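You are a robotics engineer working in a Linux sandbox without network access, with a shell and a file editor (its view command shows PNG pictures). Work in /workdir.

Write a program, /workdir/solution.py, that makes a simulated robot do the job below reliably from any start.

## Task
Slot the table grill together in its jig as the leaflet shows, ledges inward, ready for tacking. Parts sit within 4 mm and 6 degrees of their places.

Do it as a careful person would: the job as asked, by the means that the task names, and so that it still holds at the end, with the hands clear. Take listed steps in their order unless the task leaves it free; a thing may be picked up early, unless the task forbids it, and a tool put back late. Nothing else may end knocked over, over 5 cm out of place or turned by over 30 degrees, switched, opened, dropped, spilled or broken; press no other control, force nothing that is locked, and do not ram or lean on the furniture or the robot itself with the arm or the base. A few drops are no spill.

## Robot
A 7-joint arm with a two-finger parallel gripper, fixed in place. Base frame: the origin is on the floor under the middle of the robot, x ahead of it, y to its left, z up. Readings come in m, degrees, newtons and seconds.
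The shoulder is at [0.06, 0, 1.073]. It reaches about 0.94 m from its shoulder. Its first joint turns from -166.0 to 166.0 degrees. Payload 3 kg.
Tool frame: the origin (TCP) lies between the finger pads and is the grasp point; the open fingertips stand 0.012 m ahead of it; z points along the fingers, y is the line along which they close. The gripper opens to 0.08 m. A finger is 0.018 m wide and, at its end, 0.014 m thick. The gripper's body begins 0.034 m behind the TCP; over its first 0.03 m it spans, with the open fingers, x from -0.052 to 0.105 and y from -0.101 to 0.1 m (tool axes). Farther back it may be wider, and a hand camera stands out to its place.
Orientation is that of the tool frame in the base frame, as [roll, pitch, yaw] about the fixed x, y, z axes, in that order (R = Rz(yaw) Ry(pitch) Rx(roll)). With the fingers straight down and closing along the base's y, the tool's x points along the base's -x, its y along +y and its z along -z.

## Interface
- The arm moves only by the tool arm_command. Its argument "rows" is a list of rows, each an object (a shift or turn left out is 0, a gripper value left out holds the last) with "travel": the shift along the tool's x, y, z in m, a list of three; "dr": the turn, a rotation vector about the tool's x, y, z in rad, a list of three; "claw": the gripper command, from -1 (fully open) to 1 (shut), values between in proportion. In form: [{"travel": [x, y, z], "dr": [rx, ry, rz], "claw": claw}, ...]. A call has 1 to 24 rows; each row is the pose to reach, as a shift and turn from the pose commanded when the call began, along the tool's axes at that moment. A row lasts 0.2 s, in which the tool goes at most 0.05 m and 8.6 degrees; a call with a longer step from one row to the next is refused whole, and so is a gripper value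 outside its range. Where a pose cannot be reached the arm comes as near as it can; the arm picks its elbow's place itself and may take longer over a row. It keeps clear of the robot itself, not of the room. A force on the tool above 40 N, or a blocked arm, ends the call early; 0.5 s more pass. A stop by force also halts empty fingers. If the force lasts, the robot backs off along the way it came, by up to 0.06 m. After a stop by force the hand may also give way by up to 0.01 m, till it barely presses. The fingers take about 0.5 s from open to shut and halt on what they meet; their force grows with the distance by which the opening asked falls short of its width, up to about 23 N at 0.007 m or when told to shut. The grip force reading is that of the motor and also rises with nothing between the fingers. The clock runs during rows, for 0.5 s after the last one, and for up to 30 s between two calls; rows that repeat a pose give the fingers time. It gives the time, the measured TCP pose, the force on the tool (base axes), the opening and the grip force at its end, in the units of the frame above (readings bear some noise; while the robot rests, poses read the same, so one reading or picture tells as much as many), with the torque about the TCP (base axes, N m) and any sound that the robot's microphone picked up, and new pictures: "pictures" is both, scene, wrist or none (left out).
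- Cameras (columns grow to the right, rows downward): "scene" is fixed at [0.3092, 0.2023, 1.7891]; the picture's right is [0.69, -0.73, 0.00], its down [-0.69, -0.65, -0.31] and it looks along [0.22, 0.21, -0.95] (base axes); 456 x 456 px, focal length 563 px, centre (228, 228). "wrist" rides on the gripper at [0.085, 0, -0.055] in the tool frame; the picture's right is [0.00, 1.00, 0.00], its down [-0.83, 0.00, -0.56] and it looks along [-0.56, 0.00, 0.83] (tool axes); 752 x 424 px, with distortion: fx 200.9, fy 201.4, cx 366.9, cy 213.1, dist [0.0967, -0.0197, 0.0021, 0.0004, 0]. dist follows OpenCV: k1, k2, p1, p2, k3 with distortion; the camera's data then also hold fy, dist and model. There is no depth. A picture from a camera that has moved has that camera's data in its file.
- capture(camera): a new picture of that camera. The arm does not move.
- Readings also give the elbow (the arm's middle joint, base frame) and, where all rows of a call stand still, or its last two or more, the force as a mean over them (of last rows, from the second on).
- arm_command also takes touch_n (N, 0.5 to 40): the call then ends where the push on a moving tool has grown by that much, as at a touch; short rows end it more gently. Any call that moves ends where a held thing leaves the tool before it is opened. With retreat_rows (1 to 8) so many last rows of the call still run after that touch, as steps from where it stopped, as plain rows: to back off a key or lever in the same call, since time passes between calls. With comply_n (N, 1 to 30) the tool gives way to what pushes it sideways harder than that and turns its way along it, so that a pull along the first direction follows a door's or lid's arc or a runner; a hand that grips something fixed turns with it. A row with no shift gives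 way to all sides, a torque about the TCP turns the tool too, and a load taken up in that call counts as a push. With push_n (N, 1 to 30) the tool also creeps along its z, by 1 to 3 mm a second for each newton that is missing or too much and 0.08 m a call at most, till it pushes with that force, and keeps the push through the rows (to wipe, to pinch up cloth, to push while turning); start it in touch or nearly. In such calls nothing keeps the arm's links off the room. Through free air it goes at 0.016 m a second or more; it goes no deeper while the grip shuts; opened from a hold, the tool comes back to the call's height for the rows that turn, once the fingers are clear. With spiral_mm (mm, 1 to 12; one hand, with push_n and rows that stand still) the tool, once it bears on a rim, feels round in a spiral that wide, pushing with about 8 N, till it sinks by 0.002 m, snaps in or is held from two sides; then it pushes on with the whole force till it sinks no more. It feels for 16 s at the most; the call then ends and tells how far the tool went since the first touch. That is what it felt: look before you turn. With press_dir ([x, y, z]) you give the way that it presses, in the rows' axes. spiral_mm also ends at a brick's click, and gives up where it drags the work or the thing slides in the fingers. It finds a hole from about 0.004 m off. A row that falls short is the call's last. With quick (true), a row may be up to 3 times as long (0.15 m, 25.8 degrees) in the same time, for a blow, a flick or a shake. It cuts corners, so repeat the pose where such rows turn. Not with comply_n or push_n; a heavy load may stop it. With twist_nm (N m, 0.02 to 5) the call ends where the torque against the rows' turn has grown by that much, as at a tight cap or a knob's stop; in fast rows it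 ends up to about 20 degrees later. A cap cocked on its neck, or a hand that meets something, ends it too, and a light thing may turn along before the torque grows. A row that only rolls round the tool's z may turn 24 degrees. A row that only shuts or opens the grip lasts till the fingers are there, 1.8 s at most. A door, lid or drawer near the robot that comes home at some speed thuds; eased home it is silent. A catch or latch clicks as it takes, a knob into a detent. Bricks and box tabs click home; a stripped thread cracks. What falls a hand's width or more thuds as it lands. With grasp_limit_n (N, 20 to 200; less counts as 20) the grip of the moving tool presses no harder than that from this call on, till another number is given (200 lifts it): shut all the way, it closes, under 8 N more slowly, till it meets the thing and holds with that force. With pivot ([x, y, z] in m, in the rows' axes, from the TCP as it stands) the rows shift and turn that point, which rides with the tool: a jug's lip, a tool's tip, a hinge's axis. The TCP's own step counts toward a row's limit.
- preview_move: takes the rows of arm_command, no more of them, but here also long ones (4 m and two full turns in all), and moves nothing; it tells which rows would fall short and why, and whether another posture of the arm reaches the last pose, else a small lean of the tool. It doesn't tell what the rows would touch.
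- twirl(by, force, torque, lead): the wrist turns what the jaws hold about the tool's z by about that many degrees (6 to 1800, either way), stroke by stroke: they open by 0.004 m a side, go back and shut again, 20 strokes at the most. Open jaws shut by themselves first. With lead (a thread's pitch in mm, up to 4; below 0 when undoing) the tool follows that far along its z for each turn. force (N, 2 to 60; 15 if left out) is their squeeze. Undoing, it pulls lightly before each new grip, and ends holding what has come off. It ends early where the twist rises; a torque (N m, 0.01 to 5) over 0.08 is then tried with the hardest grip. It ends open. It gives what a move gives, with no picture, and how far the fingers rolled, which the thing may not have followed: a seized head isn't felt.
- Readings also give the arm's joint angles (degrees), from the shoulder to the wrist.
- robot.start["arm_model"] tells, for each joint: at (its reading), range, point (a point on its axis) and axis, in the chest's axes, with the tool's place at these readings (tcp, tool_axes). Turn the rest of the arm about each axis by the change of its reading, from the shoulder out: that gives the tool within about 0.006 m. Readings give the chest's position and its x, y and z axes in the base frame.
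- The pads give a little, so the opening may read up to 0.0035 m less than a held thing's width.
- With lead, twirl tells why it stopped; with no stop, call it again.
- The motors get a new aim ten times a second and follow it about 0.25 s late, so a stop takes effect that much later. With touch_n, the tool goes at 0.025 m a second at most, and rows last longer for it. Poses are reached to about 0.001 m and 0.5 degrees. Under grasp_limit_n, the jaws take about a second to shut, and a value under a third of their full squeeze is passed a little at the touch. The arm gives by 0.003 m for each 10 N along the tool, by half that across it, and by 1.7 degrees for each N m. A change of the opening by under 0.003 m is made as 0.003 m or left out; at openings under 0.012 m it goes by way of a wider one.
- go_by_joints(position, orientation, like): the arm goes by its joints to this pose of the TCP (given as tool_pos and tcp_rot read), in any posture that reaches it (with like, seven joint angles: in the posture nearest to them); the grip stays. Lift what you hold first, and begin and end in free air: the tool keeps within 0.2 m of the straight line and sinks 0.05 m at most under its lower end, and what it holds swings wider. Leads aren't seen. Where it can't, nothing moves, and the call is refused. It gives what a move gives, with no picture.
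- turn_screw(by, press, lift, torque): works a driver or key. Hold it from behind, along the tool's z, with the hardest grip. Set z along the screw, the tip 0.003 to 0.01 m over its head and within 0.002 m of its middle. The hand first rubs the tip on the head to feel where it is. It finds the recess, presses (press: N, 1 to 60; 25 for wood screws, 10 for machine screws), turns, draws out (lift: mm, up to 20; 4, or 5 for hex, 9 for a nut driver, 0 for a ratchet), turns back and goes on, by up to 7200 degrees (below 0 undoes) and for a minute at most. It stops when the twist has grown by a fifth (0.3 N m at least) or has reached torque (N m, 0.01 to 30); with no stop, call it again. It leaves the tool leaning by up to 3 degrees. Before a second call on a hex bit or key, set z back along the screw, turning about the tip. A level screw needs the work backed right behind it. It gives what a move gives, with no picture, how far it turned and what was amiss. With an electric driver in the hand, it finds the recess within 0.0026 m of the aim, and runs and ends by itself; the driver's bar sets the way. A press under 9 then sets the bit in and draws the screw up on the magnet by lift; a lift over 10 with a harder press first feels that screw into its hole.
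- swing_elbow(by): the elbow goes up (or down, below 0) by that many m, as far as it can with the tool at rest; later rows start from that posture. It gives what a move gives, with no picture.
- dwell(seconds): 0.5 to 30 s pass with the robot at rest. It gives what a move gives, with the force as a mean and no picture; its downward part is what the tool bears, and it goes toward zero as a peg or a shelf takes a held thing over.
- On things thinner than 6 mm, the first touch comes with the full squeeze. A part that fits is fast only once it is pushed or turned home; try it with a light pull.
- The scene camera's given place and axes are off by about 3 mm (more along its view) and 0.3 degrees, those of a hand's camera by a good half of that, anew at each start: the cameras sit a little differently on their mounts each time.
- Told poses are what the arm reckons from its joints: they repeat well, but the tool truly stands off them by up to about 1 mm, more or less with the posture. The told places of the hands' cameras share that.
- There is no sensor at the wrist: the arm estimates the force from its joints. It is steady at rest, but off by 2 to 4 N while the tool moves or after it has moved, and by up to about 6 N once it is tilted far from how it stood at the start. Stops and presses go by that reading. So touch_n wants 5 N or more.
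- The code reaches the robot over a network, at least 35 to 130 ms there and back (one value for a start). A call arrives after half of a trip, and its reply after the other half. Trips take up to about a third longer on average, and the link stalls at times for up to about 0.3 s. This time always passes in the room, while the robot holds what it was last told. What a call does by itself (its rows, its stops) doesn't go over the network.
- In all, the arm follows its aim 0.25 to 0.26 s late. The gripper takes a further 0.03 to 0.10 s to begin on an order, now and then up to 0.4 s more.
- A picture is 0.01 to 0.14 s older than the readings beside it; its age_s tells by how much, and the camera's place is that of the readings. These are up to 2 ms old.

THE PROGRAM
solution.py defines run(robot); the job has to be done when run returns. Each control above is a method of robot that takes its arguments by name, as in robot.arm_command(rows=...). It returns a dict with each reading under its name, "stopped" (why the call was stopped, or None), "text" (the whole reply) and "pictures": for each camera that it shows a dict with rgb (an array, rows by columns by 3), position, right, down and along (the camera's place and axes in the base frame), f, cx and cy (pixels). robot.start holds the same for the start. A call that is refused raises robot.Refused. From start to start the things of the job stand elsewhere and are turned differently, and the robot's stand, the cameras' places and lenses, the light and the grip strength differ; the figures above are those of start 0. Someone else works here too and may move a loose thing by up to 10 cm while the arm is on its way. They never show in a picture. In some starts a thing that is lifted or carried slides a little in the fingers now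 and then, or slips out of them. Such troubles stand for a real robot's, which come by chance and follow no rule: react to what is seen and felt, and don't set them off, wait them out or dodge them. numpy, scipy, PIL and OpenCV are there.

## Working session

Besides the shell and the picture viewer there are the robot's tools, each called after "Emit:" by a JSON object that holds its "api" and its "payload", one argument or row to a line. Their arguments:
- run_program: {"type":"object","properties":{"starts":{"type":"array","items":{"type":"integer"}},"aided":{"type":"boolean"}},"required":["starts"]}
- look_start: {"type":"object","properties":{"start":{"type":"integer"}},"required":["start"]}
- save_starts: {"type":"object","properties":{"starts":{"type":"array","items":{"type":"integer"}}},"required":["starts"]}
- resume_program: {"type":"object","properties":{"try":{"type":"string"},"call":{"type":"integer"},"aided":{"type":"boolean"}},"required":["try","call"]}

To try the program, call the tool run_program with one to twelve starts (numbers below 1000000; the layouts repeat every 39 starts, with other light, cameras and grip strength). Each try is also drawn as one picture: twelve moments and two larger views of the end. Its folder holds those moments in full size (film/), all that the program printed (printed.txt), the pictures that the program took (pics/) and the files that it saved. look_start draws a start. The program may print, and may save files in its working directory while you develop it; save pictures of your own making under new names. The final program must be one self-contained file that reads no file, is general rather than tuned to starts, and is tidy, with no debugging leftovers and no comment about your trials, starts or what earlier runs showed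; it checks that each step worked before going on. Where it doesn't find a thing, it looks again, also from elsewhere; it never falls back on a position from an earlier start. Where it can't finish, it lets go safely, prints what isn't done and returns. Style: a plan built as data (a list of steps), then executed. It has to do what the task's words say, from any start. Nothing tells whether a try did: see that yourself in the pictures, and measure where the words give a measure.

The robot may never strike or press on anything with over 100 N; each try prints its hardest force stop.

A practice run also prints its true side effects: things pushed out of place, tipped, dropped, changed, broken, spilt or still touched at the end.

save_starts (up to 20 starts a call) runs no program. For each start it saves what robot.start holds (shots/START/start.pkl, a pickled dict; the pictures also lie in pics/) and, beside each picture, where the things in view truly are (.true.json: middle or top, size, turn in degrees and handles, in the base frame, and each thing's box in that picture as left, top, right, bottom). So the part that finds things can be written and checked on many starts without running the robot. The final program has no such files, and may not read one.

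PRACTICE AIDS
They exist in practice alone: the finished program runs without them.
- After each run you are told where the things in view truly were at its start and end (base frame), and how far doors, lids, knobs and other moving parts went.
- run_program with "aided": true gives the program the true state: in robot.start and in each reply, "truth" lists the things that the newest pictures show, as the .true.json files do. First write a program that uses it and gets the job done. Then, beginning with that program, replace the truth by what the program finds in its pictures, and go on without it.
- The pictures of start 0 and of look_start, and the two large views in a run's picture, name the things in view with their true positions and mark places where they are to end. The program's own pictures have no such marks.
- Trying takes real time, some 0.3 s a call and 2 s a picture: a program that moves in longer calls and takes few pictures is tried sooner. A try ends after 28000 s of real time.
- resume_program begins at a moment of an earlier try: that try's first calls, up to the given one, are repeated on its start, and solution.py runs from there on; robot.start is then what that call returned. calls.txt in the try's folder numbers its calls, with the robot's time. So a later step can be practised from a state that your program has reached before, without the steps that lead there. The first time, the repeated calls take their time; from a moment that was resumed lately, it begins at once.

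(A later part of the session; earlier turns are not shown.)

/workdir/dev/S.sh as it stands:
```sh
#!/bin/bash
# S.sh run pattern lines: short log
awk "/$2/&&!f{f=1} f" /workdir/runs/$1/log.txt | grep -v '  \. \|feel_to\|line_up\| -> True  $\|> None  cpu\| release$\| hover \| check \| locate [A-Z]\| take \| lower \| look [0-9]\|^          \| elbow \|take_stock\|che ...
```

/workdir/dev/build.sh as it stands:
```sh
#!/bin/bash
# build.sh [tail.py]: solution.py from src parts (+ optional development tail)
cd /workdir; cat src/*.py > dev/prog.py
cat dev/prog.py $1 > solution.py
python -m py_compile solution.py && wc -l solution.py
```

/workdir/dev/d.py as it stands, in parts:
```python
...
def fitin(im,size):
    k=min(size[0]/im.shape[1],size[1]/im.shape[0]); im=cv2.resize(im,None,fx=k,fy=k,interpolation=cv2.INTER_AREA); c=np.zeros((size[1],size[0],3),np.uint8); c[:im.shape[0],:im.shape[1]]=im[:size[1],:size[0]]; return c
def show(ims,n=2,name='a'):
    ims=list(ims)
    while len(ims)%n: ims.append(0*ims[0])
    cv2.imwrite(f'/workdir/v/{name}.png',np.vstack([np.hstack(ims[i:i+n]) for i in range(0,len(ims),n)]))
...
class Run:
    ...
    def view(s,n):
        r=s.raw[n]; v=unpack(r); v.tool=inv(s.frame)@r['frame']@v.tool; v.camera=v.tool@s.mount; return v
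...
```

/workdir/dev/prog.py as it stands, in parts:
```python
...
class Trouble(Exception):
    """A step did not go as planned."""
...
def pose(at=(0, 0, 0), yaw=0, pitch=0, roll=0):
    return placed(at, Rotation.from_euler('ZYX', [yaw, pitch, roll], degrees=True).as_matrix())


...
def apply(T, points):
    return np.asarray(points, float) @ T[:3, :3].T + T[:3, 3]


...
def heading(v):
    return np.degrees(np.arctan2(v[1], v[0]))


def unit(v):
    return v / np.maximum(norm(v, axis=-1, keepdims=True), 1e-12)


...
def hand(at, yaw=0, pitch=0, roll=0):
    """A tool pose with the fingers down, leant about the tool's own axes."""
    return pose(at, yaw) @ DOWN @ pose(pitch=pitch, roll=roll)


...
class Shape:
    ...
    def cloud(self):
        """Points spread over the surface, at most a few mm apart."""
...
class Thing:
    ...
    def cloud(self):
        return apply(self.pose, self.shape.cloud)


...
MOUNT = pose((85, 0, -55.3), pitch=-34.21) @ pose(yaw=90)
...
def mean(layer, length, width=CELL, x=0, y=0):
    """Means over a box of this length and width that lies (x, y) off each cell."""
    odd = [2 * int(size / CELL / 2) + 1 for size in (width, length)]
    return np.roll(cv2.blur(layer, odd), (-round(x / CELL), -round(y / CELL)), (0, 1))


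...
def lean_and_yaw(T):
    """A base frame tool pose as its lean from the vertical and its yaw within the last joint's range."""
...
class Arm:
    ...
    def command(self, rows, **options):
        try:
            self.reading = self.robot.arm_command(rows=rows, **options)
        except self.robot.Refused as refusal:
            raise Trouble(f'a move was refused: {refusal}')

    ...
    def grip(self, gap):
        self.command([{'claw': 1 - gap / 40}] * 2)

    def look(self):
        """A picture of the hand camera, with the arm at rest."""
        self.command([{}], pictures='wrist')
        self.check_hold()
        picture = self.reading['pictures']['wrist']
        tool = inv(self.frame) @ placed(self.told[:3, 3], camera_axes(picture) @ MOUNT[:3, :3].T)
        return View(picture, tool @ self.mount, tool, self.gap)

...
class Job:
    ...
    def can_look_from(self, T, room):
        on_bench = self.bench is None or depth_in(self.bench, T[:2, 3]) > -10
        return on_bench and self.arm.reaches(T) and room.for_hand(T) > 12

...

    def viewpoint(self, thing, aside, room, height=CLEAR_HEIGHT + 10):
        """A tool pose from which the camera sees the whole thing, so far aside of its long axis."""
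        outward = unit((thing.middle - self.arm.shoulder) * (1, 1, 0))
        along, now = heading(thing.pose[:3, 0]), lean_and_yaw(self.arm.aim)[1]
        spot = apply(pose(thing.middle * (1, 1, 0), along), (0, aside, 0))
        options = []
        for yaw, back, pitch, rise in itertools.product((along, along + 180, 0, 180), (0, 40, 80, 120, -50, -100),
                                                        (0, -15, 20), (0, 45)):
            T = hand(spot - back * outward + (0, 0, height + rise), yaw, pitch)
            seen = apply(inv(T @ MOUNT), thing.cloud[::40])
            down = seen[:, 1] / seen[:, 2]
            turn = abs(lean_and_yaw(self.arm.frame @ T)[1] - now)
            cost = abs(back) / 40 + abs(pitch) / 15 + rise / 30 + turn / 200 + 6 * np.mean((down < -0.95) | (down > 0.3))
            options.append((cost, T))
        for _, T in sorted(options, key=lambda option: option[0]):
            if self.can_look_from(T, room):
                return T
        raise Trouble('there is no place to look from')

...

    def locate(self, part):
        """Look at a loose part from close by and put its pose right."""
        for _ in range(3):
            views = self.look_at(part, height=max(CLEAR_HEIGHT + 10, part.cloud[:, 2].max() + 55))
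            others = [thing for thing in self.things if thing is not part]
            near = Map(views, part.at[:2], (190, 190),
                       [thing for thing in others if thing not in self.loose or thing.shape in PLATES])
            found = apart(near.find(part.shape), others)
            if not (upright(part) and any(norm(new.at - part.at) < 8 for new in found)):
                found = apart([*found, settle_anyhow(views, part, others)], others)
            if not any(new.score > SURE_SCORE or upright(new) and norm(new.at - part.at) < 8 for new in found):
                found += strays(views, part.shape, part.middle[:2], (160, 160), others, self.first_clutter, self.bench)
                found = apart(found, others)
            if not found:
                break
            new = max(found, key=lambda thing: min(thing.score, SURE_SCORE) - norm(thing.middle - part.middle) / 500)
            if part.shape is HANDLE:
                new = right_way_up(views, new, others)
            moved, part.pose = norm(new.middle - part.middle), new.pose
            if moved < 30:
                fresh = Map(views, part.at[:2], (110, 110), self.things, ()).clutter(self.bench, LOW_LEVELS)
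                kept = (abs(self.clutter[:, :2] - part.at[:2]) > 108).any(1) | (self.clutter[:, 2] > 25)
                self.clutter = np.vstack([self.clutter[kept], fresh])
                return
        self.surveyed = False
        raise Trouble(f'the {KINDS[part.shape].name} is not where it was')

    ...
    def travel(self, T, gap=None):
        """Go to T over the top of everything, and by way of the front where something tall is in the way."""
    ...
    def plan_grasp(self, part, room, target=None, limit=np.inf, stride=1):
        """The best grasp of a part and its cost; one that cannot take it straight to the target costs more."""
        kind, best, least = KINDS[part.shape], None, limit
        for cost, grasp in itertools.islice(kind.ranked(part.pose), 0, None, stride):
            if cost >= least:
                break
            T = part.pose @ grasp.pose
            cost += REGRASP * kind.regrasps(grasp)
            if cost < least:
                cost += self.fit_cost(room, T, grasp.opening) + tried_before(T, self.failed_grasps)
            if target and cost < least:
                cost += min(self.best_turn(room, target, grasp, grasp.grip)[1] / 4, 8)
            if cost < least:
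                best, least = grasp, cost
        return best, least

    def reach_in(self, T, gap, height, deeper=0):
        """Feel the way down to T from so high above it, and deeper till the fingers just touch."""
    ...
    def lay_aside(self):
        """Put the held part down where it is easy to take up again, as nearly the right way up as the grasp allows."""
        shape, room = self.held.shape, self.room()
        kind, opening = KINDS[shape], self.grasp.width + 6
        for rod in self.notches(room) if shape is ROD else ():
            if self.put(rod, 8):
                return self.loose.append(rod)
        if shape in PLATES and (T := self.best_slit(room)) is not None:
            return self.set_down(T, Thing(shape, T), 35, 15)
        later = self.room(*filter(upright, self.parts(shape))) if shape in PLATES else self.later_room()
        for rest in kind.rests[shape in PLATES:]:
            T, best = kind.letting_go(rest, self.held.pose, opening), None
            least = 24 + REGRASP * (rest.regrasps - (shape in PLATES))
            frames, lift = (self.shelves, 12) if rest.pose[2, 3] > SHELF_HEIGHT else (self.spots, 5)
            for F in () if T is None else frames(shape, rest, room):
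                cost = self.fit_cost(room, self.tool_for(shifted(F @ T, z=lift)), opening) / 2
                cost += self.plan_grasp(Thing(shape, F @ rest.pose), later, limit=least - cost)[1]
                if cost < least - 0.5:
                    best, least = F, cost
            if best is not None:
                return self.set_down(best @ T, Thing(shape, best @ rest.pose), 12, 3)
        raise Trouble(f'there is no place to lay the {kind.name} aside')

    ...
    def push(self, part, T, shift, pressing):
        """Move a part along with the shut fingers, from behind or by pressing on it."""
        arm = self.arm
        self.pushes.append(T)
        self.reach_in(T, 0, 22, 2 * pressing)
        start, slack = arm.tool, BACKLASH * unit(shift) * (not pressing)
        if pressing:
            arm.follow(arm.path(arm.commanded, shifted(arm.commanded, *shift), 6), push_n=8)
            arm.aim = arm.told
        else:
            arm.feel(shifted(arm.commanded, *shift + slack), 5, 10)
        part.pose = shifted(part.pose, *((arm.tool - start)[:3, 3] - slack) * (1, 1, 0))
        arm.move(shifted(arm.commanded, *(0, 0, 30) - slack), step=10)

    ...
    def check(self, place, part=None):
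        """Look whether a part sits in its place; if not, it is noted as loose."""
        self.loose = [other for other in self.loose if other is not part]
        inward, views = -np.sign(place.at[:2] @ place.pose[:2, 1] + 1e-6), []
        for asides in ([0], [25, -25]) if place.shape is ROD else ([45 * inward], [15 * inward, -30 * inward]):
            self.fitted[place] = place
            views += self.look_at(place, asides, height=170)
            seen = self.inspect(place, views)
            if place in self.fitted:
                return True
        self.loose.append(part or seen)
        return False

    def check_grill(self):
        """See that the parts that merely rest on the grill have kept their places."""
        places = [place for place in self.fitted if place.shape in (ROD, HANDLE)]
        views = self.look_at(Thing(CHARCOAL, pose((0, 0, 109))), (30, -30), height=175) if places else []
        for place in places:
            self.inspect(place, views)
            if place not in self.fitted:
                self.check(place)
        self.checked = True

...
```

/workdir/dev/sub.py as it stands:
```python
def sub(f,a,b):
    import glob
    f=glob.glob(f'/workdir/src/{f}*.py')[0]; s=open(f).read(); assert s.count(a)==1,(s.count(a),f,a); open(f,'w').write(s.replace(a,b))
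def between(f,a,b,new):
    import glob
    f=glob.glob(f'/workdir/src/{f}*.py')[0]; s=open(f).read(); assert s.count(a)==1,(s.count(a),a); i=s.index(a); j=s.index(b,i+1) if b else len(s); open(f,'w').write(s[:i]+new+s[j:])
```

```bash
cd /workdir/dev; cat > a1_.py <<'E'
from sub import *
sub('60','''                cost += self.plan_grasp(Thing(shape, F @ rest.pose), later, limit=least - cost)[1]
''','''                if cost < least:
                    cost += self.plan_grasp(Thing(shape, F @ rest.pose), later, limit=least - cost)[1]
''')
between('60','''    def viewpoint(''','''    def locate(''','''    def viewpoint(self, thing, aside, room, height, earlier):
        """A tool pose from which the camera sees the whole thing, so far aside of its axis and unlike earlier views."""
        outward = unit((thing.middle - self.arm.shoulder) * (1, 1, 0))
        along, now = heading(thing.pose[:3, 0]), lean_and_yaw(self.arm.aim)[1]
        across = pose(yaw=along)[:3, 1]
        options = []
        for yaw, back, pitch, rise in itertools.product((along, along + 180, 0, 180), (0, 40, 80, 120, -50, -100),
                                                        (0, -15, 20), (0, 45)):
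            T = hand(thing.middle * (1, 1, 0) + aside * across - back * outward + (0, 0, height + rise), yaw, pitch)
            seen = apply(inv(T @ MOUNT), thing.cloud[::40])
            down = seen[:, 1] / seen[:, 2]
            turn = abs(lean_and_yaw(self.arm.frame @ T)[1] - now)
            alike = sum(max(0, 1.5 * abs(aside) - abs(((T @ MOUNT)[:3, 3] - view.eye) @ across)) for view in earlier)
            cost = abs(back) / 40 + abs(pitch) / 15 + rise / 30 + turn / 200 + alike / 12
            options.append((cost + 6 * np.mean((down < -0.95) | (down > 0.3)), T))
        for _, T in sorted(options, key=lambda option: option[0]):
            if self.can_look_from(T, room):
                return T
        raise Trouble('there is no place to look from')

    def look_at(self, thing, asides, height):
        room, views = self.room(), []
        for aside in asides:
            self.travel(self.viewpoint(thing, aside, room, height, views), 80)
            views.append(self.arm.look())
        return views

''')
sub('60','self.look_at(part, height=max(','self.look_at(part, (55, -55), max(')
sub('60','self.look_at(place, asides, height=170)','self.look_at(place, asides, 170)')
sub('60','(30, -30), height=175)','(30, -30), 175)')
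sub('60','self.reach_in(T, 0, 22, 2 * pressing)','self.reach_in(T, 0, 22, 6 * pressing)')
sub('40','''        self.command([{'claw': 1 - gap / 40}] * 2)
''','''        for _ in range(2):
            self.command([{'claw': 1 - gap / 40}] * 2)
            if not self.reading['stopped']:
                break
            self.aim = self.told
''')
E
python a1_.py; ./build.sh; cd ..; dev/S.sh 025_start7 'fit ROD(0.0 28' 30;  grep -n -A22 'put HANDLE(0.0 80' runs/025_start30/log.txt | cut -c1-170 | tail -16
```

```text
2219 solution.py
729- 811.6 c356   line_up (0.0 80.0 118.0 | 90.0 0.0 0.0)
730- 812.9 c357       . 1 tool(-0.0 98.3 133.2 | 89.9 -10.4 0.0) F [0.2, -0.9, -2.1] gap 25.8 3.8N J [28, 32, 23, 108, -3, 41, -84]
731- 812.9 c357   line_up -> [-0. -0.  0.]  
732- 812.9 c357   lower (0.0 80.0 89.0 | 90.0 0.0 0.0) [-0. -0.  0.] 2
733- 812.9 c357    feel_to (0.0 80.0 87.0 | 90.0 0.0 0.0) [-0. -0.  0.]
734- 816.2 c358        STOP stopped in row 13: touch tool(-0.5 98.8 105.6 | 89.9 -10.4 0.1) F [-1.7, -2.2, -1.5] gap 25.8 []
735- 816.2 c358    feel_to -> 3.83  
736- 816.2 c358   release
737- 817.2 c359       . 2 tool(0.0 97.9 105.7 | 89.9 -10.4 0.1) F [0.3, -1.9, -0.5] gap 30.9 0.2N J [29, 35, 22, 107, -4, 38, -83]
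738- 818.9 c360       . 6 tool(0.1 98.1 140.7 | 89.9 -10.4 0.1) F [0.4, -1.6, -1.5] gap 30.9 0.0N J [27, 31, 24, 108, -3, 41, -83]
739- 818.9 c360  put -> True  
740- 818.9 c360  check HANDLE(0.0 80.0 89.0 | 90.0 0.0 0.0)s0.00
741- 820.6 c361      . 4 tool(44.1 107.9 170.0 | 90.2 -0.2 -0.3) F [0.8, -0.7, -0.9] gap 80.1 0.1N J [36, 35, 18, 94, -13, 51, -74]
742- 821.3 c362   look 105 tool(44.1 107.9 170.1 | 90.2 -0.1 -0.3) gap 80.1
743- 821.3 c362   inspect HANDLE(0.0 80.0 89.0 | 90.0 0.0 0.0)s0.00 [v105] -> HANDLE(-2.7 83.9 86.3 | 90.3 2.0 1.3)s0.50 NO 
744- 822.8 c363      . 1 tool(15.3 107.7 169.7 | 90.2 -0.2 -0.4) F [0.0, 0.2, -1.0] gap 80.1 0.0N J [35, 30, 19, 102, -12, 48, -74]awk: cmd. line:1: error: unbalanced (: /fit ROD(0.0 28/
```

```bash
cd /workdir; sed -n '725,728p;744,760p' runs/025_start30/log.txt | cut -c1-170; dev/S.sh 025_start7 'fit ROD.0.0 28' 30
```

```text
 810.8 c355       . 15 tool(-1.0 99.7 143.9 | 89.9 -10.0 -0.1) F [-0.4, -1.1, -2.8] gap 25.8 4.0N J [28, 31, 23, 108, -2, 41, -83]
 811.6 c356     look 104 tool(-1.0 99.5 144.1 | 89.9 -9.9 -0.2) gap 25.8
 811.6 c356    read_grip -> None HANDLE(21.1 0.2 11.1 | -179.9 -10.8 180.0)s0.81 true-seen [ 0.1  1.2 -1.6] tilt 1 
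 811.6 c356   hover -> (0.0 80.0 89.0 | 90.0 0.0 0.0)  
 822.8 c363      . 1 tool(15.3 107.7 169.7 | 90.2 -0.2 -0.4) F [0.0, 0.2, -1.0] gap 80.1 0.0N J [35, 30, 19, 102, -12, 48, -74]
 823.6 c364   look 106 tool(15.5 107.9 170.0 | 90.2 -0.1 -0.3) gap 80.1
 824.6 c365      . 2 tool(-30.2 107.5 170.0 | 90.2 -0.2 -0.4) F [0.1, -0.1, -1.1] gap 80.1 0.1N J [33, 23, 20, 113, -11, 43, -74]
 825.4 c366   look 107 tool(-30.2 107.5 170.0 | 90.2 -0.1 -0.3) gap 80.1
 825.4 c366   inspect HANDLE(0.0 80.0 89.0 | 90.0 0.0 0.0)s0.00 [v105, v106, v107] -> HANDLE(-0.3 80.5 91.8 | 90.0 3.9 0.7)s0.59 OK 
 825.4 c366  check -> True  
 825.4 c366 fit -> None  cpu 6
 825.4 c366 check_grill
 830.4 c367     . 15 tool(-0.1 29.0 175.5 | -179.6 0.4 -0.1) F [0.9, 0.9, -0.5] gap 80.1 0.1N J [14, 30, 34, 107, -22, 48, -165]
 831.2 c368  look 108 tool(0.0 29.2 175.7 | -179.7 0.4 -0.0) gap 80.1
 832.3 c369     . 2 tool(0.8 -29.8 174.6 | -179.7 0.4 -0.2) F [-0.6, 0.0, -0.1] gap 80.1 0.1N J [11, 29, 32, 107, -20, 48, -171]
 833.0 c370  look 109 tool(0.7 -30.2 174.5 | -179.7 0.4 0.0) gap 80.1
 833.0 c370  inspect ROD(0.0 -56.0 109.0 | 0.0 0.0 0.0)s0.00 [v108, v109] -> ROD(0.7 -55.6 109.2 | 0.1 -1.0 0.0)s0.97 OK 
 833.0 c370  inspect ROD(0.0 -28.0 109.0 | 0.0 0.0 0.0)s0.00 [v108, v109] -> ROD(1.8 -27.5 109.8 | -0.3 0.0 0.0)s0.98 OK 
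 833.0 c370  inspect ROD(0.0 0.0 109.0 | 0.0 0.0 0.0)s0.00 [v108, v109] -> ROD(2.3 0.3 109.2 | -0.3 0.7 0.0)s0.97 OK 
 833.0 c370  inspect ROD(0.0 28.0 109.0 | 0.0 0.0 0.0)s0.00 [v108, v109] -> ROD(2.0 28.3 108.6 | -0.3 -1.1 0.0)s0.97 OK 
 833.0 c370  inspect ROD(0.0 56.0 109.0 | 0.0 0.0 0.0)s0.00 [v108, v109] -> ROD(1.0 56.7 108.4 | -0.4 -1.0 0.0)s0.95 OK 
543 pick ROD(-100 -410 6 | 0 0 -0)s0.82 G(36 0 7 | 0 0 0) o22 w9 a0 c2.5
552 pick !! the fingers met something on their way down
571 pick ROD(16 -357 5 | 169 0 0)s1.00 G(36 0 9 | 0 0 0) o22 w9 a0 c4.2
592 put ROD(0 28 109 | 0 0 0)s0.00 10 None
603 read_grip -> None ROD(37 0 8 | -180 0 -180)s0.00 true-seen [ 0 -0. 0.4] tilt 0 
624 pick ROD(-100 -410 6 | 0 0 0)s0.82 G(36 0 7 | 0 0 0) o22 w9 a0 c2.5
647 pick !! the fingers met something on their way down
668 pick ROD(-100 -410 6 | 0 0 -0)s0.82 G(61 0 9 | 0 10 0) o22 w9 a0 c5.8
686 pick !! the fingers met something on their way down
700 push ROD(-100 -410 6 | 0 0 0)s0.82 (-5 -414 17 | 89 -20 -180) [-50. 0 0. ] False
744 pick ROD(-148 -410 6 | 0 -1 0)s0.82 G(-72 0 7 | 0 0 0) o22 w9 a0 c6.9
764 put ROD(0 56 109 | 0 0 0)s0.00 10 None
771 read_grip -> None ROD(-71 0 6 | 180 0 180)s0.00 true-seen [0 0 2.2] tilt 1 
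789 pick HANDLE(-145 -118 0 | 145 0 0)s0.66 G(19 0 14 | 0 10 0) o40 w25 a0 c0.7
804 put HANDLE(0 -80 89 | -90 0 0)s0.00 24 None
816 read_grip -> None HANDLE(16 0 17 | 179 10 179)s0.65 true-seen [0 0 0.2] tilt 0 
835 pick HANDLE(-168 83 0 | 90 0 -0)s0.44 G(19 0 14 | 0 10 0) o40 w25 a0 c0.7
849 put HANDLE(0 80 89 | 90 0 0)s0.00 24 None
854 read_grip -> None HANDLE(17 0 17 | -179 10 179)s0.70 true-seen [ 0 -0. 0.3] tilt 0 
872 withdraw
```

```bash
cd /workdir/dev; cat > b_.py <<'E'
from d import *
r=Run('025_start30'); n=len(r.raw)
ims=[]
for k in (104,105,106,107):
    v=r.view(k); ims.append(fitin(cv2.convertScaleAbs(v.rgb[:,:,::-1],alpha=1.4)[20:330,150:600],(640,440)))
show(ims)
E
python b_.py
```

```text
(no output)
```

View /workdir/v/a.png

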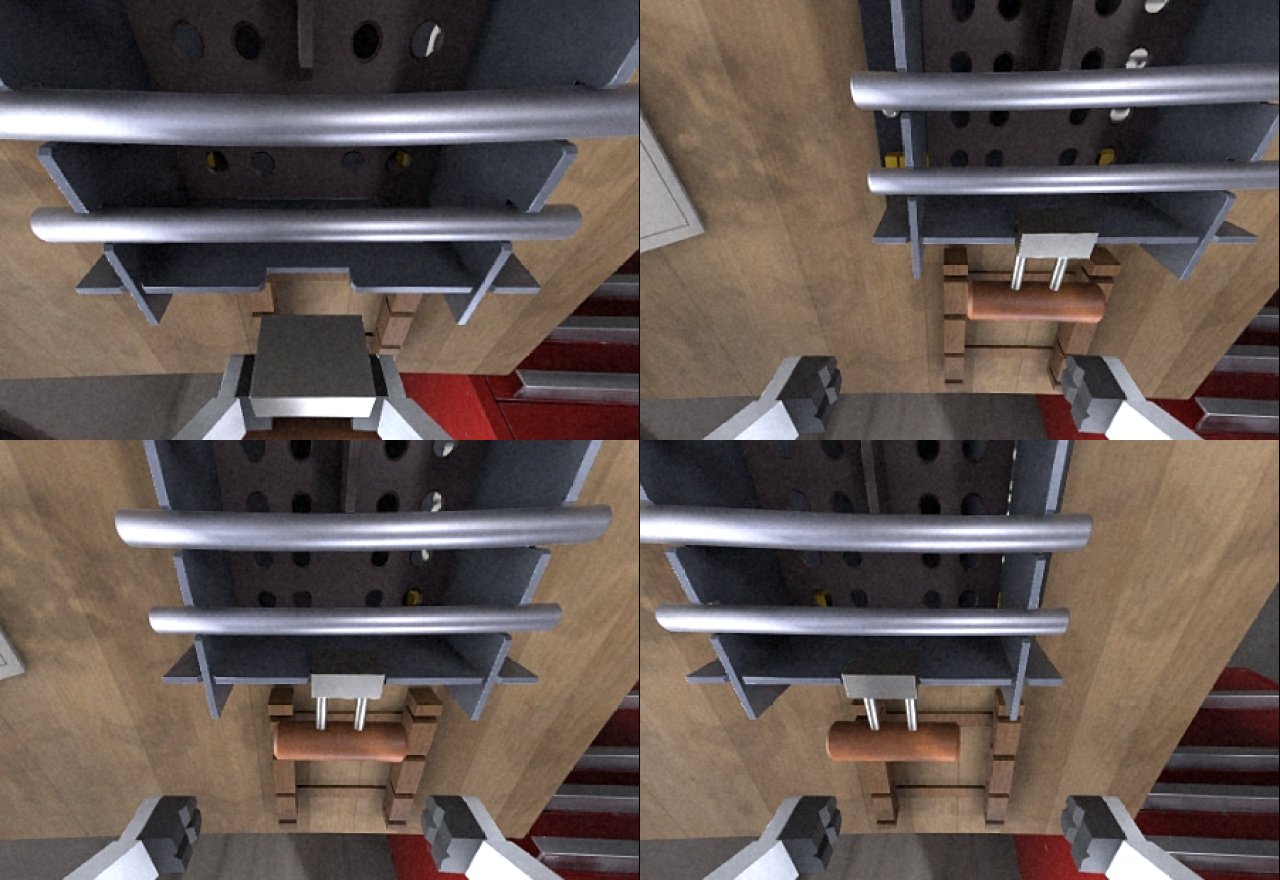

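```bash
cd /workdir; dev/build.sh dev/t_log.py
```

```text
2305 solution.py
```

Emit:
{"api": "run_program", "payload": {
  "starts": [32,33,34,40,41,42,49,77,54,55],
  "aided": true
}}

```text
start 32: the program ran to its end; ended at 681 s after 299 calls; force stops 1, the hardest at 40 N; side effects: none; picture: runs/026_start32/film.png
truly, at the start (base frame, m): end plate middle [0.181, 0.533, 0.798], turned 45.0 degrees; side plate middle [0.119, 0.595, 0.778], turned 45.0 degrees; grill handle middle [0.119, 0.41, 0.752], turned -130.0 degrees; end plate middle [0.211, 0.503, 0.798], turned 45.0 degrees; side plate middle [0.149, 0.565, 0.778], turned 45.0 degrees; grill handle middle [0.256, 0.237, 0.752], turned 164.0 degrees; charcoal plate middle [0.582, 0.294, 0.754], turned 136.0 degrees; grill rod middle [0.327, 0.459, 0.753], turned 48.0 degrees; grill rod middle [0.511, 0.222, 0.745], turned 154.0 degrees; grill rod middle [0.421, 0.145, 0.76], turned 45.0 degrees; grill rod middle [0.392, 0.354, 0.753], turned 9.0 degrees; grill rod middle [0.477, 0.088, 0.76], turned 45.0 degrees; short mitred tube middle [0.521, 0.023, 0.75], turned 45.0 degrees; short mitred tube middle [0.558, -0.013, 0.75], turned 45.0 degrees; locating peg middle [0.614, -0.044, 0.772], turned -45.0 degrees; locating peg middle [0.58, -0.078, 0.772], turned -45.0 degrees
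truly, at the end (base frame, m): end plate middle [0.291, 0.452, 0.8], turned -135.0 degrees; side plate middle [0.301, 0.357, 0.82], turned 135.0 degrees; grill handle middle [0.417, 0.325, 0.84], turned -45.0 degrees; end plate middle [0.395, 0.347, 0.8], turned 45.0 degrees; side plate middle [0.386, 0.442, 0.82], turned 135.0 degrees; grill handle middle [0.269, 0.474, 0.84], turned 135.0 degrees; charcoal plate middle [0.342, 0.401, 0.807], turned 135.0 degrees; grill rod middle [0.383, 0.36, 0.849], turned 45.0 degrees; grill rod middle [0.304, 0.44, 0.849], turned 45.0 degrees; grill rod middle [0.344, 0.4, 0.849], turned 45.0 degrees; grill rod middle [0.364, 0.38, 0.849], turned -135.0 degrees; grill rod middle [0.323, 0.419, 0.849], turned 45.0 degrees; leaflet middle [0.508, 0.634, 0.873], turned -41.0 degrees; long mitred tube middle [0.645, 0.147, 0.75], turned 45.0 degrees; short mitred tube middle [0.521, 0.023, 0.75], turned 45.0 degrees
The grill is slotted together.
time 680.5 cpu 216 views 73 calls 298

start 33: the program ran to its end; ended at 704 s after 319 calls; force stops 0; side effects: none; picture: runs/026_start33/film.png
truly, at the start (base frame, m): end plate middle [0.605, 0.099, 0.798], turned 0.0 degrees; side plate middle [0.605, 0.187, 0.778], turned 0.0 degrees; grill handle middle [0.416, -0.008, 0.752], turned -46.0 degrees; end plate middle [0.605, 0.056, 0.798], turned 0.0 degrees; side plate middle [0.605, 0.144, 0.778], turned 0.0 degrees; grill handle middle [0.449, -0.135, 0.752], turned 162.0 degrees; charcoal plate middle [0.701, -0.336, 0.754], turned -73.0 degrees; grill rod middle [0.617, -0.091, 0.753], turned 1.0 degrees; grill rod middle [0.62, -0.141, 0.753], turned -15.0 degrees; grill rod middle [0.5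, -0.345, 0.76], turned 0.0 degrees; grill rod middle [0.5, -0.385, 0.76], turned 0.0 degrees; grill rod middle [0.501, -0.456, 0.745], turned 3.0 degrees
truly, at the end (base frame, m): end plate middle [0.625, -0.036, 0.8], turned -180.0 degrees; side plate middle [0.565, -0.11, 0.82], turned 90.0 degrees; grill handle middle [0.625, -0.005, 0.84], turned 90.0 degrees; end plate middle [0.625, -0.184, 0.8], turned 0.0 degrees; side plate middle [0.685, -0.11, 0.82], turned 90.0 degrees; grill handle middle [0.625, -0.215, 0.84], turned -90.0 degrees; charcoal plate middle [0.625, -0.11, 0.807], turned 90.0 degrees; grill rod middle [0.626, -0.138, 0.849], turned 0.0 degrees; grill rod middle [0.626, -0.166, 0.849], turned -180.0 degrees; grill rod middle [0.625, -0.11, 0.849], turned 0.0 degrees; grill rod middle [0.625, -0.082, 0.849], turned 0.0 degrees; grill rod middle [0.627, -0.054, 0.849], turned 0.0 degrees; leaflet middle [0.939, -0.067, 0.873], turned -94.0 degrees
clear the jig: the fingers missed the rod
The grill is slotted together.
time 703.8 cpu 204 views 78 calls 318

start 34: the program ran to its end; ended at 610 s after 273 calls; force stops 0; side effects: none; picture: runs/026_start34/film.png
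truly, at the start (base frame, m): end plate middle [0.605, 0.099, 0.798], turned 0.0 degrees; side plate middle [0.605, 0.187, 0.778], turned 0.0 degrees; grill handle middle [0.444, 0.018, 0.752], turned 138.0 degrees; end plate middle [0.605, 0.056, 0.798], turned 0.0 degrees; side plate middle [0.605, 0.144, 0.778], turned 0.0 degrees; grill handle middle [0.452, -0.18, 0.752], turned -167.0 degrees; charcoal plate middle [0.72, -0.342, 0.754], turned 110.0 degrees; grill rod middle [0.607, -0.136, 0.753], turned -61.0 degrees; grill rod middle [0.5, -0.305, 0.76], turned 0.0 degrees; grill rod middle [0.5, -0.345, 0.76], turned 0.0 degrees; grill rod middle [0.523, -0.46, 0.745], turned 173.0 degrees; grill rod middle [0.5, -0.425, 0.76], turned 0.0 degrees; short mitred tube middle [0.485, -0.502, 0.75], turned 0.0 degrees
truly, at the end (base frame, m): end plate middle [0.625, -0.036, 0.8], turned -180.0 degrees; side plate middle [0.565, -0.11, 0.82], turned 90.0 degrees; grill handle middle [0.625, -0.005, 0.84], turned 90.0 degrees; end plate middle [0.625, -0.184, 0.8], turned 0.0 degrees; side plate middle [0.685, -0.11, 0.82], turned 90.0 degrees; grill handle middle [0.625, -0.215, 0.84], turned -90.0 degrees; charcoal plate middle [0.625, -0.11, 0.807], turned 90.0 degrees; grill rod middle [0.626, -0.167, 0.849], turned 180.0 degrees; grill rod middle [0.626, -0.138, 0.849], turned 0.0 degrees; grill rod middle [0.626, -0.11, 0.849], turned 0.0 degrees; grill rod middle [0.626, -0.054, 0.849], turned -180.0 degrees; grill rod middle [0.625, -0.082, 0.849], turned 0.0 degrees; leaflet middle [0.957, -0.093, 0.873], turned -90.0 degrees; long mitred tube middle [0.66, -0.502, 0.75], turned 0.0 degrees; short mitred tube middle [0.485, -0.502, 0.75], turned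 0.0 degrees
The grill is slotted together.
time 610.0 cpu 191 views 70 calls 272

start 40: the program ran to its end; ended at 713 s after 322 calls; force stops 0; side effects: none; picture: runs/026_start40/film.png
truly, at the start (base frame, m): end plate middle [0.322, 0.604, 0.798], turned 45.0 degrees; side plate middle [0.26, 0.666, 0.778], turned 45.0 degrees; grill handle middle [0.221, 0.453, 0.752], turned 67.0 degrees; end plate middle [0.353, 0.573, 0.798], turned 45.0 degrees; side plate middle [0.291, 0.636, 0.778], turned 45.0 degrees; grill handle middle [0.424, 0.295, 0.752], turned -111.0 degrees; charcoal plate middle [0.719, 0.332, 0.754], turned 27.0 degrees; grill rod middle [0.441, 0.44, 0.753], turned -60.0 degrees; grill rod middle [0.575, 0.531, 0.751], turned -16.0 degrees; grill rod middle [0.483, 0.48, 0.753], turned 127.0 degrees; grill rod middle [0.59, 0.187, 0.76], turned 45.0 degrees; grill rod middle [0.636, 0.139, 0.745], turned -127.0 degrees
truly, at the end (base frame, m): end plate middle [0.432, 0.522, 0.8], turned -135.0 degrees; side plate middle [0.442, 0.428, 0.82], turned 135.0 degrees; grill handle middle [0.41, 0.544, 0.84], turned 135.0 degrees; end plate middle [0.536, 0.418, 0.8], turned 45.0 degrees; side plate middle [0.526, 0.513, 0.82], turned 135.0 degrees; grill handle middle [0.558, 0.396, 0.84], turned -45.0 degrees; charcoal plate middle [0.484, 0.469, 0.807], turned 135.0 degrees; grill rod middle [0.485, 0.47, 0.849], turned -135.0 degrees; grill rod middle [0.524, 0.431, 0.849], turned -135.0 degrees; grill rod middle [0.505, 0.451, 0.849], turned 45.0 degrees; grill rod middle [0.465, 0.49, 0.849], turned 45.0 degrees; grill rod middle [0.445, 0.51, 0.849], turned -135.0 degrees; leaflet middle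 [0.778, 0.608, 0.873], turned -38.0 degrees; long mitred tube middle [0.786, 0.218, 0.75], turned 45.0 degrees; short mitred tube middle [0.663, 0.094, 0.75], turned 45.0 degrees
fit the left handle: the fingers missed the handle
The grill is slotted together.
time 712.5 cpu 211 views 80 calls 321

start 41: the program ran to its end; ended at 761 s after 331 calls; force stops 0; side effects: none; picture: runs/026_start41/film.png
truly, at the start (base frame, m): end plate middle [0.555, 0.099, 0.798], turned 0.0 degrees; side plate middle [0.555, 0.187, 0.778], turned 0.0 degrees; grill handle middle [0.385, -0.01, 0.752], turned 134.0 degrees; end plate middle [0.555, 0.056, 0.798], turned 0.0 degrees; side plate middle [0.555, 0.144, 0.778], turned 0.0 degrees; grill handle middle [0.402, -0.123, 0.752], turned 100.0 degrees; charcoal plate middle [0.606, -0.389, 0.754], turned -89.0 degrees; grill rod middle [0.519, -0.075, 0.753], turned -110.0 degrees; grill rod middle [0.45, -0.305, 0.76], turned 0.0 degrees; grill rod middle [0.45, -0.345, 0.76], turned 0.0 degrees; grill rod middle [0.444, -0.385, 0.76], turned 0.0 degrees; grill rod middle [0.713, -0.295, 0.745], turned -75.0 degrees; short mitred tube middle [0.435, -0.502, 0.75], turned 0.0 degrees; long mitred tube middle [0.61, -0.502, 0.75], turned 0.0 degrees
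truly, at the end (base frame, m): end plate middle [0.575, -0.036, 0.8], turned 180.0 degrees; side plate middle [0.515, -0.11, 0.82], turned 90.0 degrees; grill handle middle [0.575, -0.215, 0.84], turned -90.0 degrees; end plate middle [0.575, -0.184, 0.8], turned 0.0 degrees; side plate middle [0.635, -0.11, 0.82], turned 90.0 degrees; grill handle middle [0.575, -0.005, 0.84], turned 90.0 degrees; charcoal plate middle [0.574, -0.11, 0.807], turned 90.0 degrees; grill rod middle [0.576, -0.138, 0.849], turned 180.0 degrees; grill rod middle [0.576, -0.166, 0.849], turned 0.0 degrees; grill rod middle [0.576, -0.11, 0.849], turned 0.0 degrees; grill rod middle [0.575, -0.082, 0.849], turned 0.0 degrees; grill rod middle [0.576, -0.054, 0.849], turned -180.0 degrees; leaflet middle [0.888, -0.246, 0.873], turned -90.0 degrees; long mitred tube middle [0.61, -0.502, 0.75], turned 0.0 degrees; short mitred tube middle [0.435, -0.502, 0.75], turned 0.0 degrees
The grill is slotted together.
time 761.4 cpu 246 views 82 calls 330

start 42: the program ran to its end; ended at 698 s after 310 calls; force stops 0; side effects: none; picture: runs/026_start42/film.png
truly, at the start (base frame, m): end plate middle [0.555, 0.099, 0.798], turned 0.0 degrees; side plate middle [0.555, 0.187, 0.778], turned 0.0 degrees; grill handle middle [0.412, 0.056, 0.752], turned 150.0 degrees; end plate middle [0.555, 0.056, 0.798], turned 0.0 degrees; side plate middle [0.555, 0.144, 0.778], turned 0.0 degrees; grill handle middle [0.4, -0.19, 0.752], turned -138.0 degrees; charcoal plate middle [0.662, -0.357, 0.754], turned 88.0 degrees; grill rod middle [0.402, -0.386, 0.76], turned -180.0 degrees; grill rod middle [0.547, -0.193, 0.753], turned -140.0 degrees; grill rod middle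 [0.45, -0.345, 0.76], turned 0.0 degrees; grill rod middle [0.491, -0.471, 0.745], turned -61.0 degrees; grill rod middle [0.574, -0.388, 0.745], turned -91.0 degrees
truly, at the end (base frame, m): end plate middle [0.575, -0.036, 0.8], turned 180.0 degrees; side plate middle [0.515, -0.11, 0.82], turned 90.0 degrees; grill handle middle [0.575, -0.006, 0.84], turned 90.0 degrees; end plate middle [0.575, -0.184, 0.8], turned 0.0 degrees; side plate middle [0.636, -0.11, 0.82], turned 90.0 degrees; grill handle middle [0.576, -0.215, 0.84], turned -90.0 degrees; charcoal plate middle [0.575, -0.111, 0.807], turned -90.0 degrees; grill rod middle [0.576, -0.083, 0.849], turned -180.0 degrees; grill rod middle [0.577, -0.167, 0.849], turned 180.0 degrees; grill rod middle [0.576, -0.139, 0.849], turned 0.0 degrees; grill rod middle [0.577, -0.054, 0.849], turned -180.0 degrees; grill rod middle [0.576, -0.111, 0.849], turned -180.0 degrees; leaflet middle [0.875, -0.1, 0.873], turned -97.0 degrees; long mitred tube middle [0.61, -0.502, 0.75], turned 0.0 degrees; short mitred tube middle [0.435, -0.502, 0.75], turned 0.0 degrees
The grill is slotted together.
time 698.1 cpu 211 views 80 calls 309

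start 49: the program ran to its end; ended at 1154 s after 488 calls; force stops 0; side effects: none; picture: runs/026_start49/film.png
truly, at the start (base frame, m): end plate middle [0.322, 0.604, 0.798], turned 45.0 degrees; side plate middle [0.26, 0.666, 0.778], turned 45.0 degrees; grill handle middle [0.227, 0.495, 0.752], turned 133.0 degrees; end plate middle [0.353, 0.573, 0.798], turned 45.0 degrees; side plate middle [0.291, 0.636, 0.778], turned 45.0 degrees; grill handle middle [0.378, 0.317, 0.752], turned -46.0 degrees; charcoal plate middle [0.69, 0.353, 0.754], turned 145.0 degrees; grill rod middle [0.517, 0.511, 0.756], turned -84.0 degrees; grill rod middle [0.534, 0.244, 0.76], turned 45.0 degrees; grill rod middle [0.405, 0.437, 0.758], turned 163.0 degrees; grill rod middle [0.639, 0.099, 0.745], turned 48.0 degrees; grill rod middle [0.629, 0.143, 0.745], turned 45.0 degrees
truly, at the end (base frame, m): end plate middle [0.432, 0.523, 0.8], turned -135.0 degrees; side plate middle [0.442, 0.428, 0.82], turned 135.0 degrees; grill handle middle [0.559, 0.396, 0.84], turned -45.0 degrees; end plate middle [0.537, 0.418, 0.8], turned 45.0 degrees; side plate middle [0.527, 0.513, 0.82], turned 135.0 degrees; grill handle middle [0.41, 0.544, 0.84], turned 135.0 degrees; charcoal plate middle [0.486, 0.47, 0.807], turned -45.0 degrees; grill rod middle [0.505, 0.451, 0.849], turned 45.0 degrees; grill rod middle [0.524, 0.431, 0.849], turned 45.0 degrees; grill rod middle [0.485, 0.471, 0.849], turned 45.0 degrees; grill rod middle [0.445, 0.51, 0.849], turned 45.0 degrees; grill rod middle [0.465, 0.49, 0.849], turned 45.0 degrees; leaflet middle [0.782, 0.595, 0.873], turned -43.0 degrees; long mitred tube middle [0.786, 0.218, 0.75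], turned 45.0 degrees; short mitred tube middle [0.651, 0.084, 0.75], turned 46.0 degrees
fit the far side plate: the part slipped out of the fingers
fit rod 4: the part slipped out of the fingers
The grill is slotted together.
time 1154.1 cpu 503 views 123 calls 487

start 77: the program ran to its end; ended at 756 s after 305 calls; force stops 0; side effects: none; picture: runs/026_start77/film.png
truly, at the start (base frame, m): end plate middle [0.393, 0.604, 0.798], turned 45.0 degrees; side plate middle [0.331, 0.666, 0.778], turned 45.0 degrees; grill handle middle [0.283, 0.48, 0.752], turned 177.0 degrees; end plate middle [0.424, 0.573, 0.798], turned 45.0 degrees; side plate middle [0.361, 0.636, 0.778], turned 45.0 degrees; grill handle middle [0.402, 0.384, 0.752], turned -115.0 degrees; charcoal plate middle [0.748, 0.377, 0.754], turned 54.0 degrees; grill rod middle [0.509, 0.276, 0.745], turned 37.0 degrees; grill rod middle [0.554, 0.493, 0.753], turned -35.0 degrees; grill rod middle [0.633, 0.216, 0.76], turned 45.0 degrees; grill rod middle [0.651, 0.526, 0.745], turned -47.0 degrees; grill rod middle [0.722, 0.192, 0.759], turned -128.0 degrees
truly, at the end (base frame, m): end plate middle [0.503, 0.523, 0.801], turned -135.0 degrees; side plate middle [0.513, 0.428, 0.82], turned 135.0 degrees; grill handle middle [0.481, 0.544, 0.84], turned 135.0 degrees; end plate middle [0.608, 0.418, 0.801], turned 45.0 degrees; side plate middle [0.598, 0.513, 0.82], turned 135.0 degrees; grill handle middle [0.629, 0.396, 0.84], turned -45.0 degrees; charcoal plate middle [0.555, 0.47, 0.807], turned -45.0 degrees; grill rod middle [0.536, 0.49, 0.849], turned -135.0 degrees; grill rod middle [0.595, 0.431, 0.849], turned -135.0 degrees; grill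 rod middle [0.555, 0.47, 0.849], turned 45.0 degrees; grill rod middle [0.575, 0.45, 0.849], turned -135.0 degrees; grill rod middle [0.516, 0.511, 0.849], turned -135.0 degrees; leaflet middle [0.688, 0.749, 0.873], turned -39.0 degrees; long mitred tube middle [0.857, 0.218, 0.75], turned 45.0 degrees; short mitred tube middle [0.733, 0.094, 0.75], turned 45.0 degrees
The grill is slotted together.
time 756.1 cpu 272 views 75 calls 304

start 54: the program ran to its end; ended at 746 s after 329 calls; force stops 0; side effects: none; picture: runs/026_start54/film.png
truly, at the start (base frame, m): end plate middle [0.322, 0.675, 0.798], turned 45.0 degrees; side plate middle [0.26, 0.737, 0.778], turned 45.0 degrees; grill handle middle [0.284, 0.52, 0.752], turned -44.0 degrees; end plate middle [0.353, 0.644, 0.798], turned 45.0 degrees; side plate middle [0.291, 0.706, 0.778], turned 45.0 degrees; grill handle middle [0.354, 0.425, 0.752], turned 87.0 degrees; charcoal plate middle [0.715, 0.411, 0.754], turned 153.0 degrees; grill rod middle [0.416, 0.284, 0.745], turned -50.0 degrees; grill rod middle [0.483, 0.558, 0.753], turned -48.0 degrees; grill rod middle [0.562, 0.286, 0.76], turned 45.0 degrees; grill rod middle [0.576, 0.476, 0.753], turned -125.0 degrees; grill rod middle [0.619, 0.23, 0.76], turned 45.0 degrees; top tool cabinet drawer middle [-0.312, 0.524, 0.872], slid to 0.0 (shut 0.0, open 0.375); second tool cabinet drawer middle [-0.312, 0.524, 0.779], slid to 0.0 (shut 0.0, open 0.375)
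truly, at the end (base frame, m): end plate middle [0.432, 0.593, 0.8], turned -135.0 degrees; side plate middle [0.442, 0.498, 0.82], turned 135.0 degrees; grill handle middle [0.41, 0.615, 0.84], turned 135.0 degrees; end plate middle [0.537, 0.488, 0.8], turned 45.0 degrees; side plate middle [0.527, 0.583, 0.82], turned 135.0 degrees; grill handle middle [0.558, 0.466, 0.84], turned -45.0 degrees; charcoal plate middle [0.484, 0.54, 0.807], turned -45.0 degrees; grill rod middle [0.445, 0.581, 0.849], turned -135.0 degrees; grill rod middle [0.525, 0.502, 0.849], turned -135.0 degrees; grill rod middle [0.485, 0.541, 0.849], turned 45.0 degrees; grill rod middle [0.505, 0.521, 0.849], turned -135.0 degrees; grill rod middle [0.466, 0.561, 0.849], turned 45.0 degrees; leaflet middle [0.711, 0.773, 0.873], turned -48.0 degrees; long mitred tube middle [0.786, 0.288, 0.75], turned 45.0 degrees; short mitred tube middle [0.663, 0.165, 0.75], turned 45.0 degrees
truly, parts that move: top tool cabinet drawer slides from 0 (shut) to 375 (open) mm: 0 at the start, 0 to 0 on the way, 0 at the end; second tool cabinet drawer slides from 0 (shut) to 375 (open) mm: 0 at the start, 0 to 0 on the way, 0 at the end
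fit the charcoal plate: the part slipped out of the fingers
The grill is slotted together.
time 745.6 cpu 261 views 91 calls 328

start 55: the program ran to its end; ended at 709 s after 314 calls; force stops 0; side effects: none; picture: runs/026_start55/film.png
truly, at the start (base frame, m): end plate middle [0.181, 0.533, 0.798], turned 45.0 degrees; side plate middle [0.119, 0.595, 0.778], turned 45.0 degrees; grill handle middle [0.105, 0.4, 0.752], turned 155.0 degrees; end plate middle [0.211, 0.503, 0.798], turned 45.0 degrees; side plate middle [0.149, 0.565, 0.778], turned 45.0 degrees; grill handle middle [0.244, 0.236, 0.752], turned 42.0 degrees; charcoal plate middle [0.547, 0.331, 0.754], turned -129.0 degrees; grill rod middle [0.336, 0.416, 0.753], turned -15.0 degrees; grill rod middle [0.295, 0.322, 0.753], turned -66.0 degrees; grill rod middle [0.421, 0.145, 0.76], turned 45.0 degrees; grill rod middle [0.425, 0.206, 0.759], turned 40.0 degrees; grill rod middle [0.55, 0.08, 0.745], turned -8.0 degrees; leaflet middle [0.418, 0.631, 0.873], turned -43.0 degrees; long mitred tube middle [0.639, 0.157, 0.75], turned 50.0 degrees; short mitred tube middle [0.526, 0.023, 0.75], turned 50.0 degrees
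truly, at the end (base frame, m): end plate middle [0.29, 0.452, 0.8], turned -135.0 degrees; side plate middle [0.3, 0.357, 0.82], turned 135.0 degrees; grill handle middle [0.269, 0.474, 0.84], turned 135.0 degrees; end plate middle [0.395, 0.347, 0.8], turned 45.0 degrees; side plate middle [0.385, 0.442, 0.82], turned 135.0 degrees; grill handle middle [0.417, 0.325, 0.84], turned -45.0 degrees; charcoal plate middle [0.344, 0.398, 0.807], turned 135.0 degrees; grill rod middle [0.383, 0.36, 0.849], turned -135.0 degrees; grill rod middle [0.344, 0.4, 0.849], turned -135.0 degrees; grill rod middle [0.363, 0.38, 0.849], turned 45.0 degrees; grill rod middle [0.324, 0.419, 0.849], turned -135.0 degrees; grill rod middle [0.303, 0.438, 0.849], turned -135.0 degrees; leaflet middle [0.418, 0.631, 0.873], turned -43.0 degrees; long mitred tube middle [0.639, 0.157, 0.75], turned 50.0 degrees; short mitred tube middle [0.526, 0.023, 0.75], turned 50.0 degrees; long mitred tube middle [0.679, 0.123, 0.75], turned 50.0 degrees
fit the left handle: the fingers met something on their way down
The grill is slotted together.
time 709.2 cpu 221 views 78 calls 313
```

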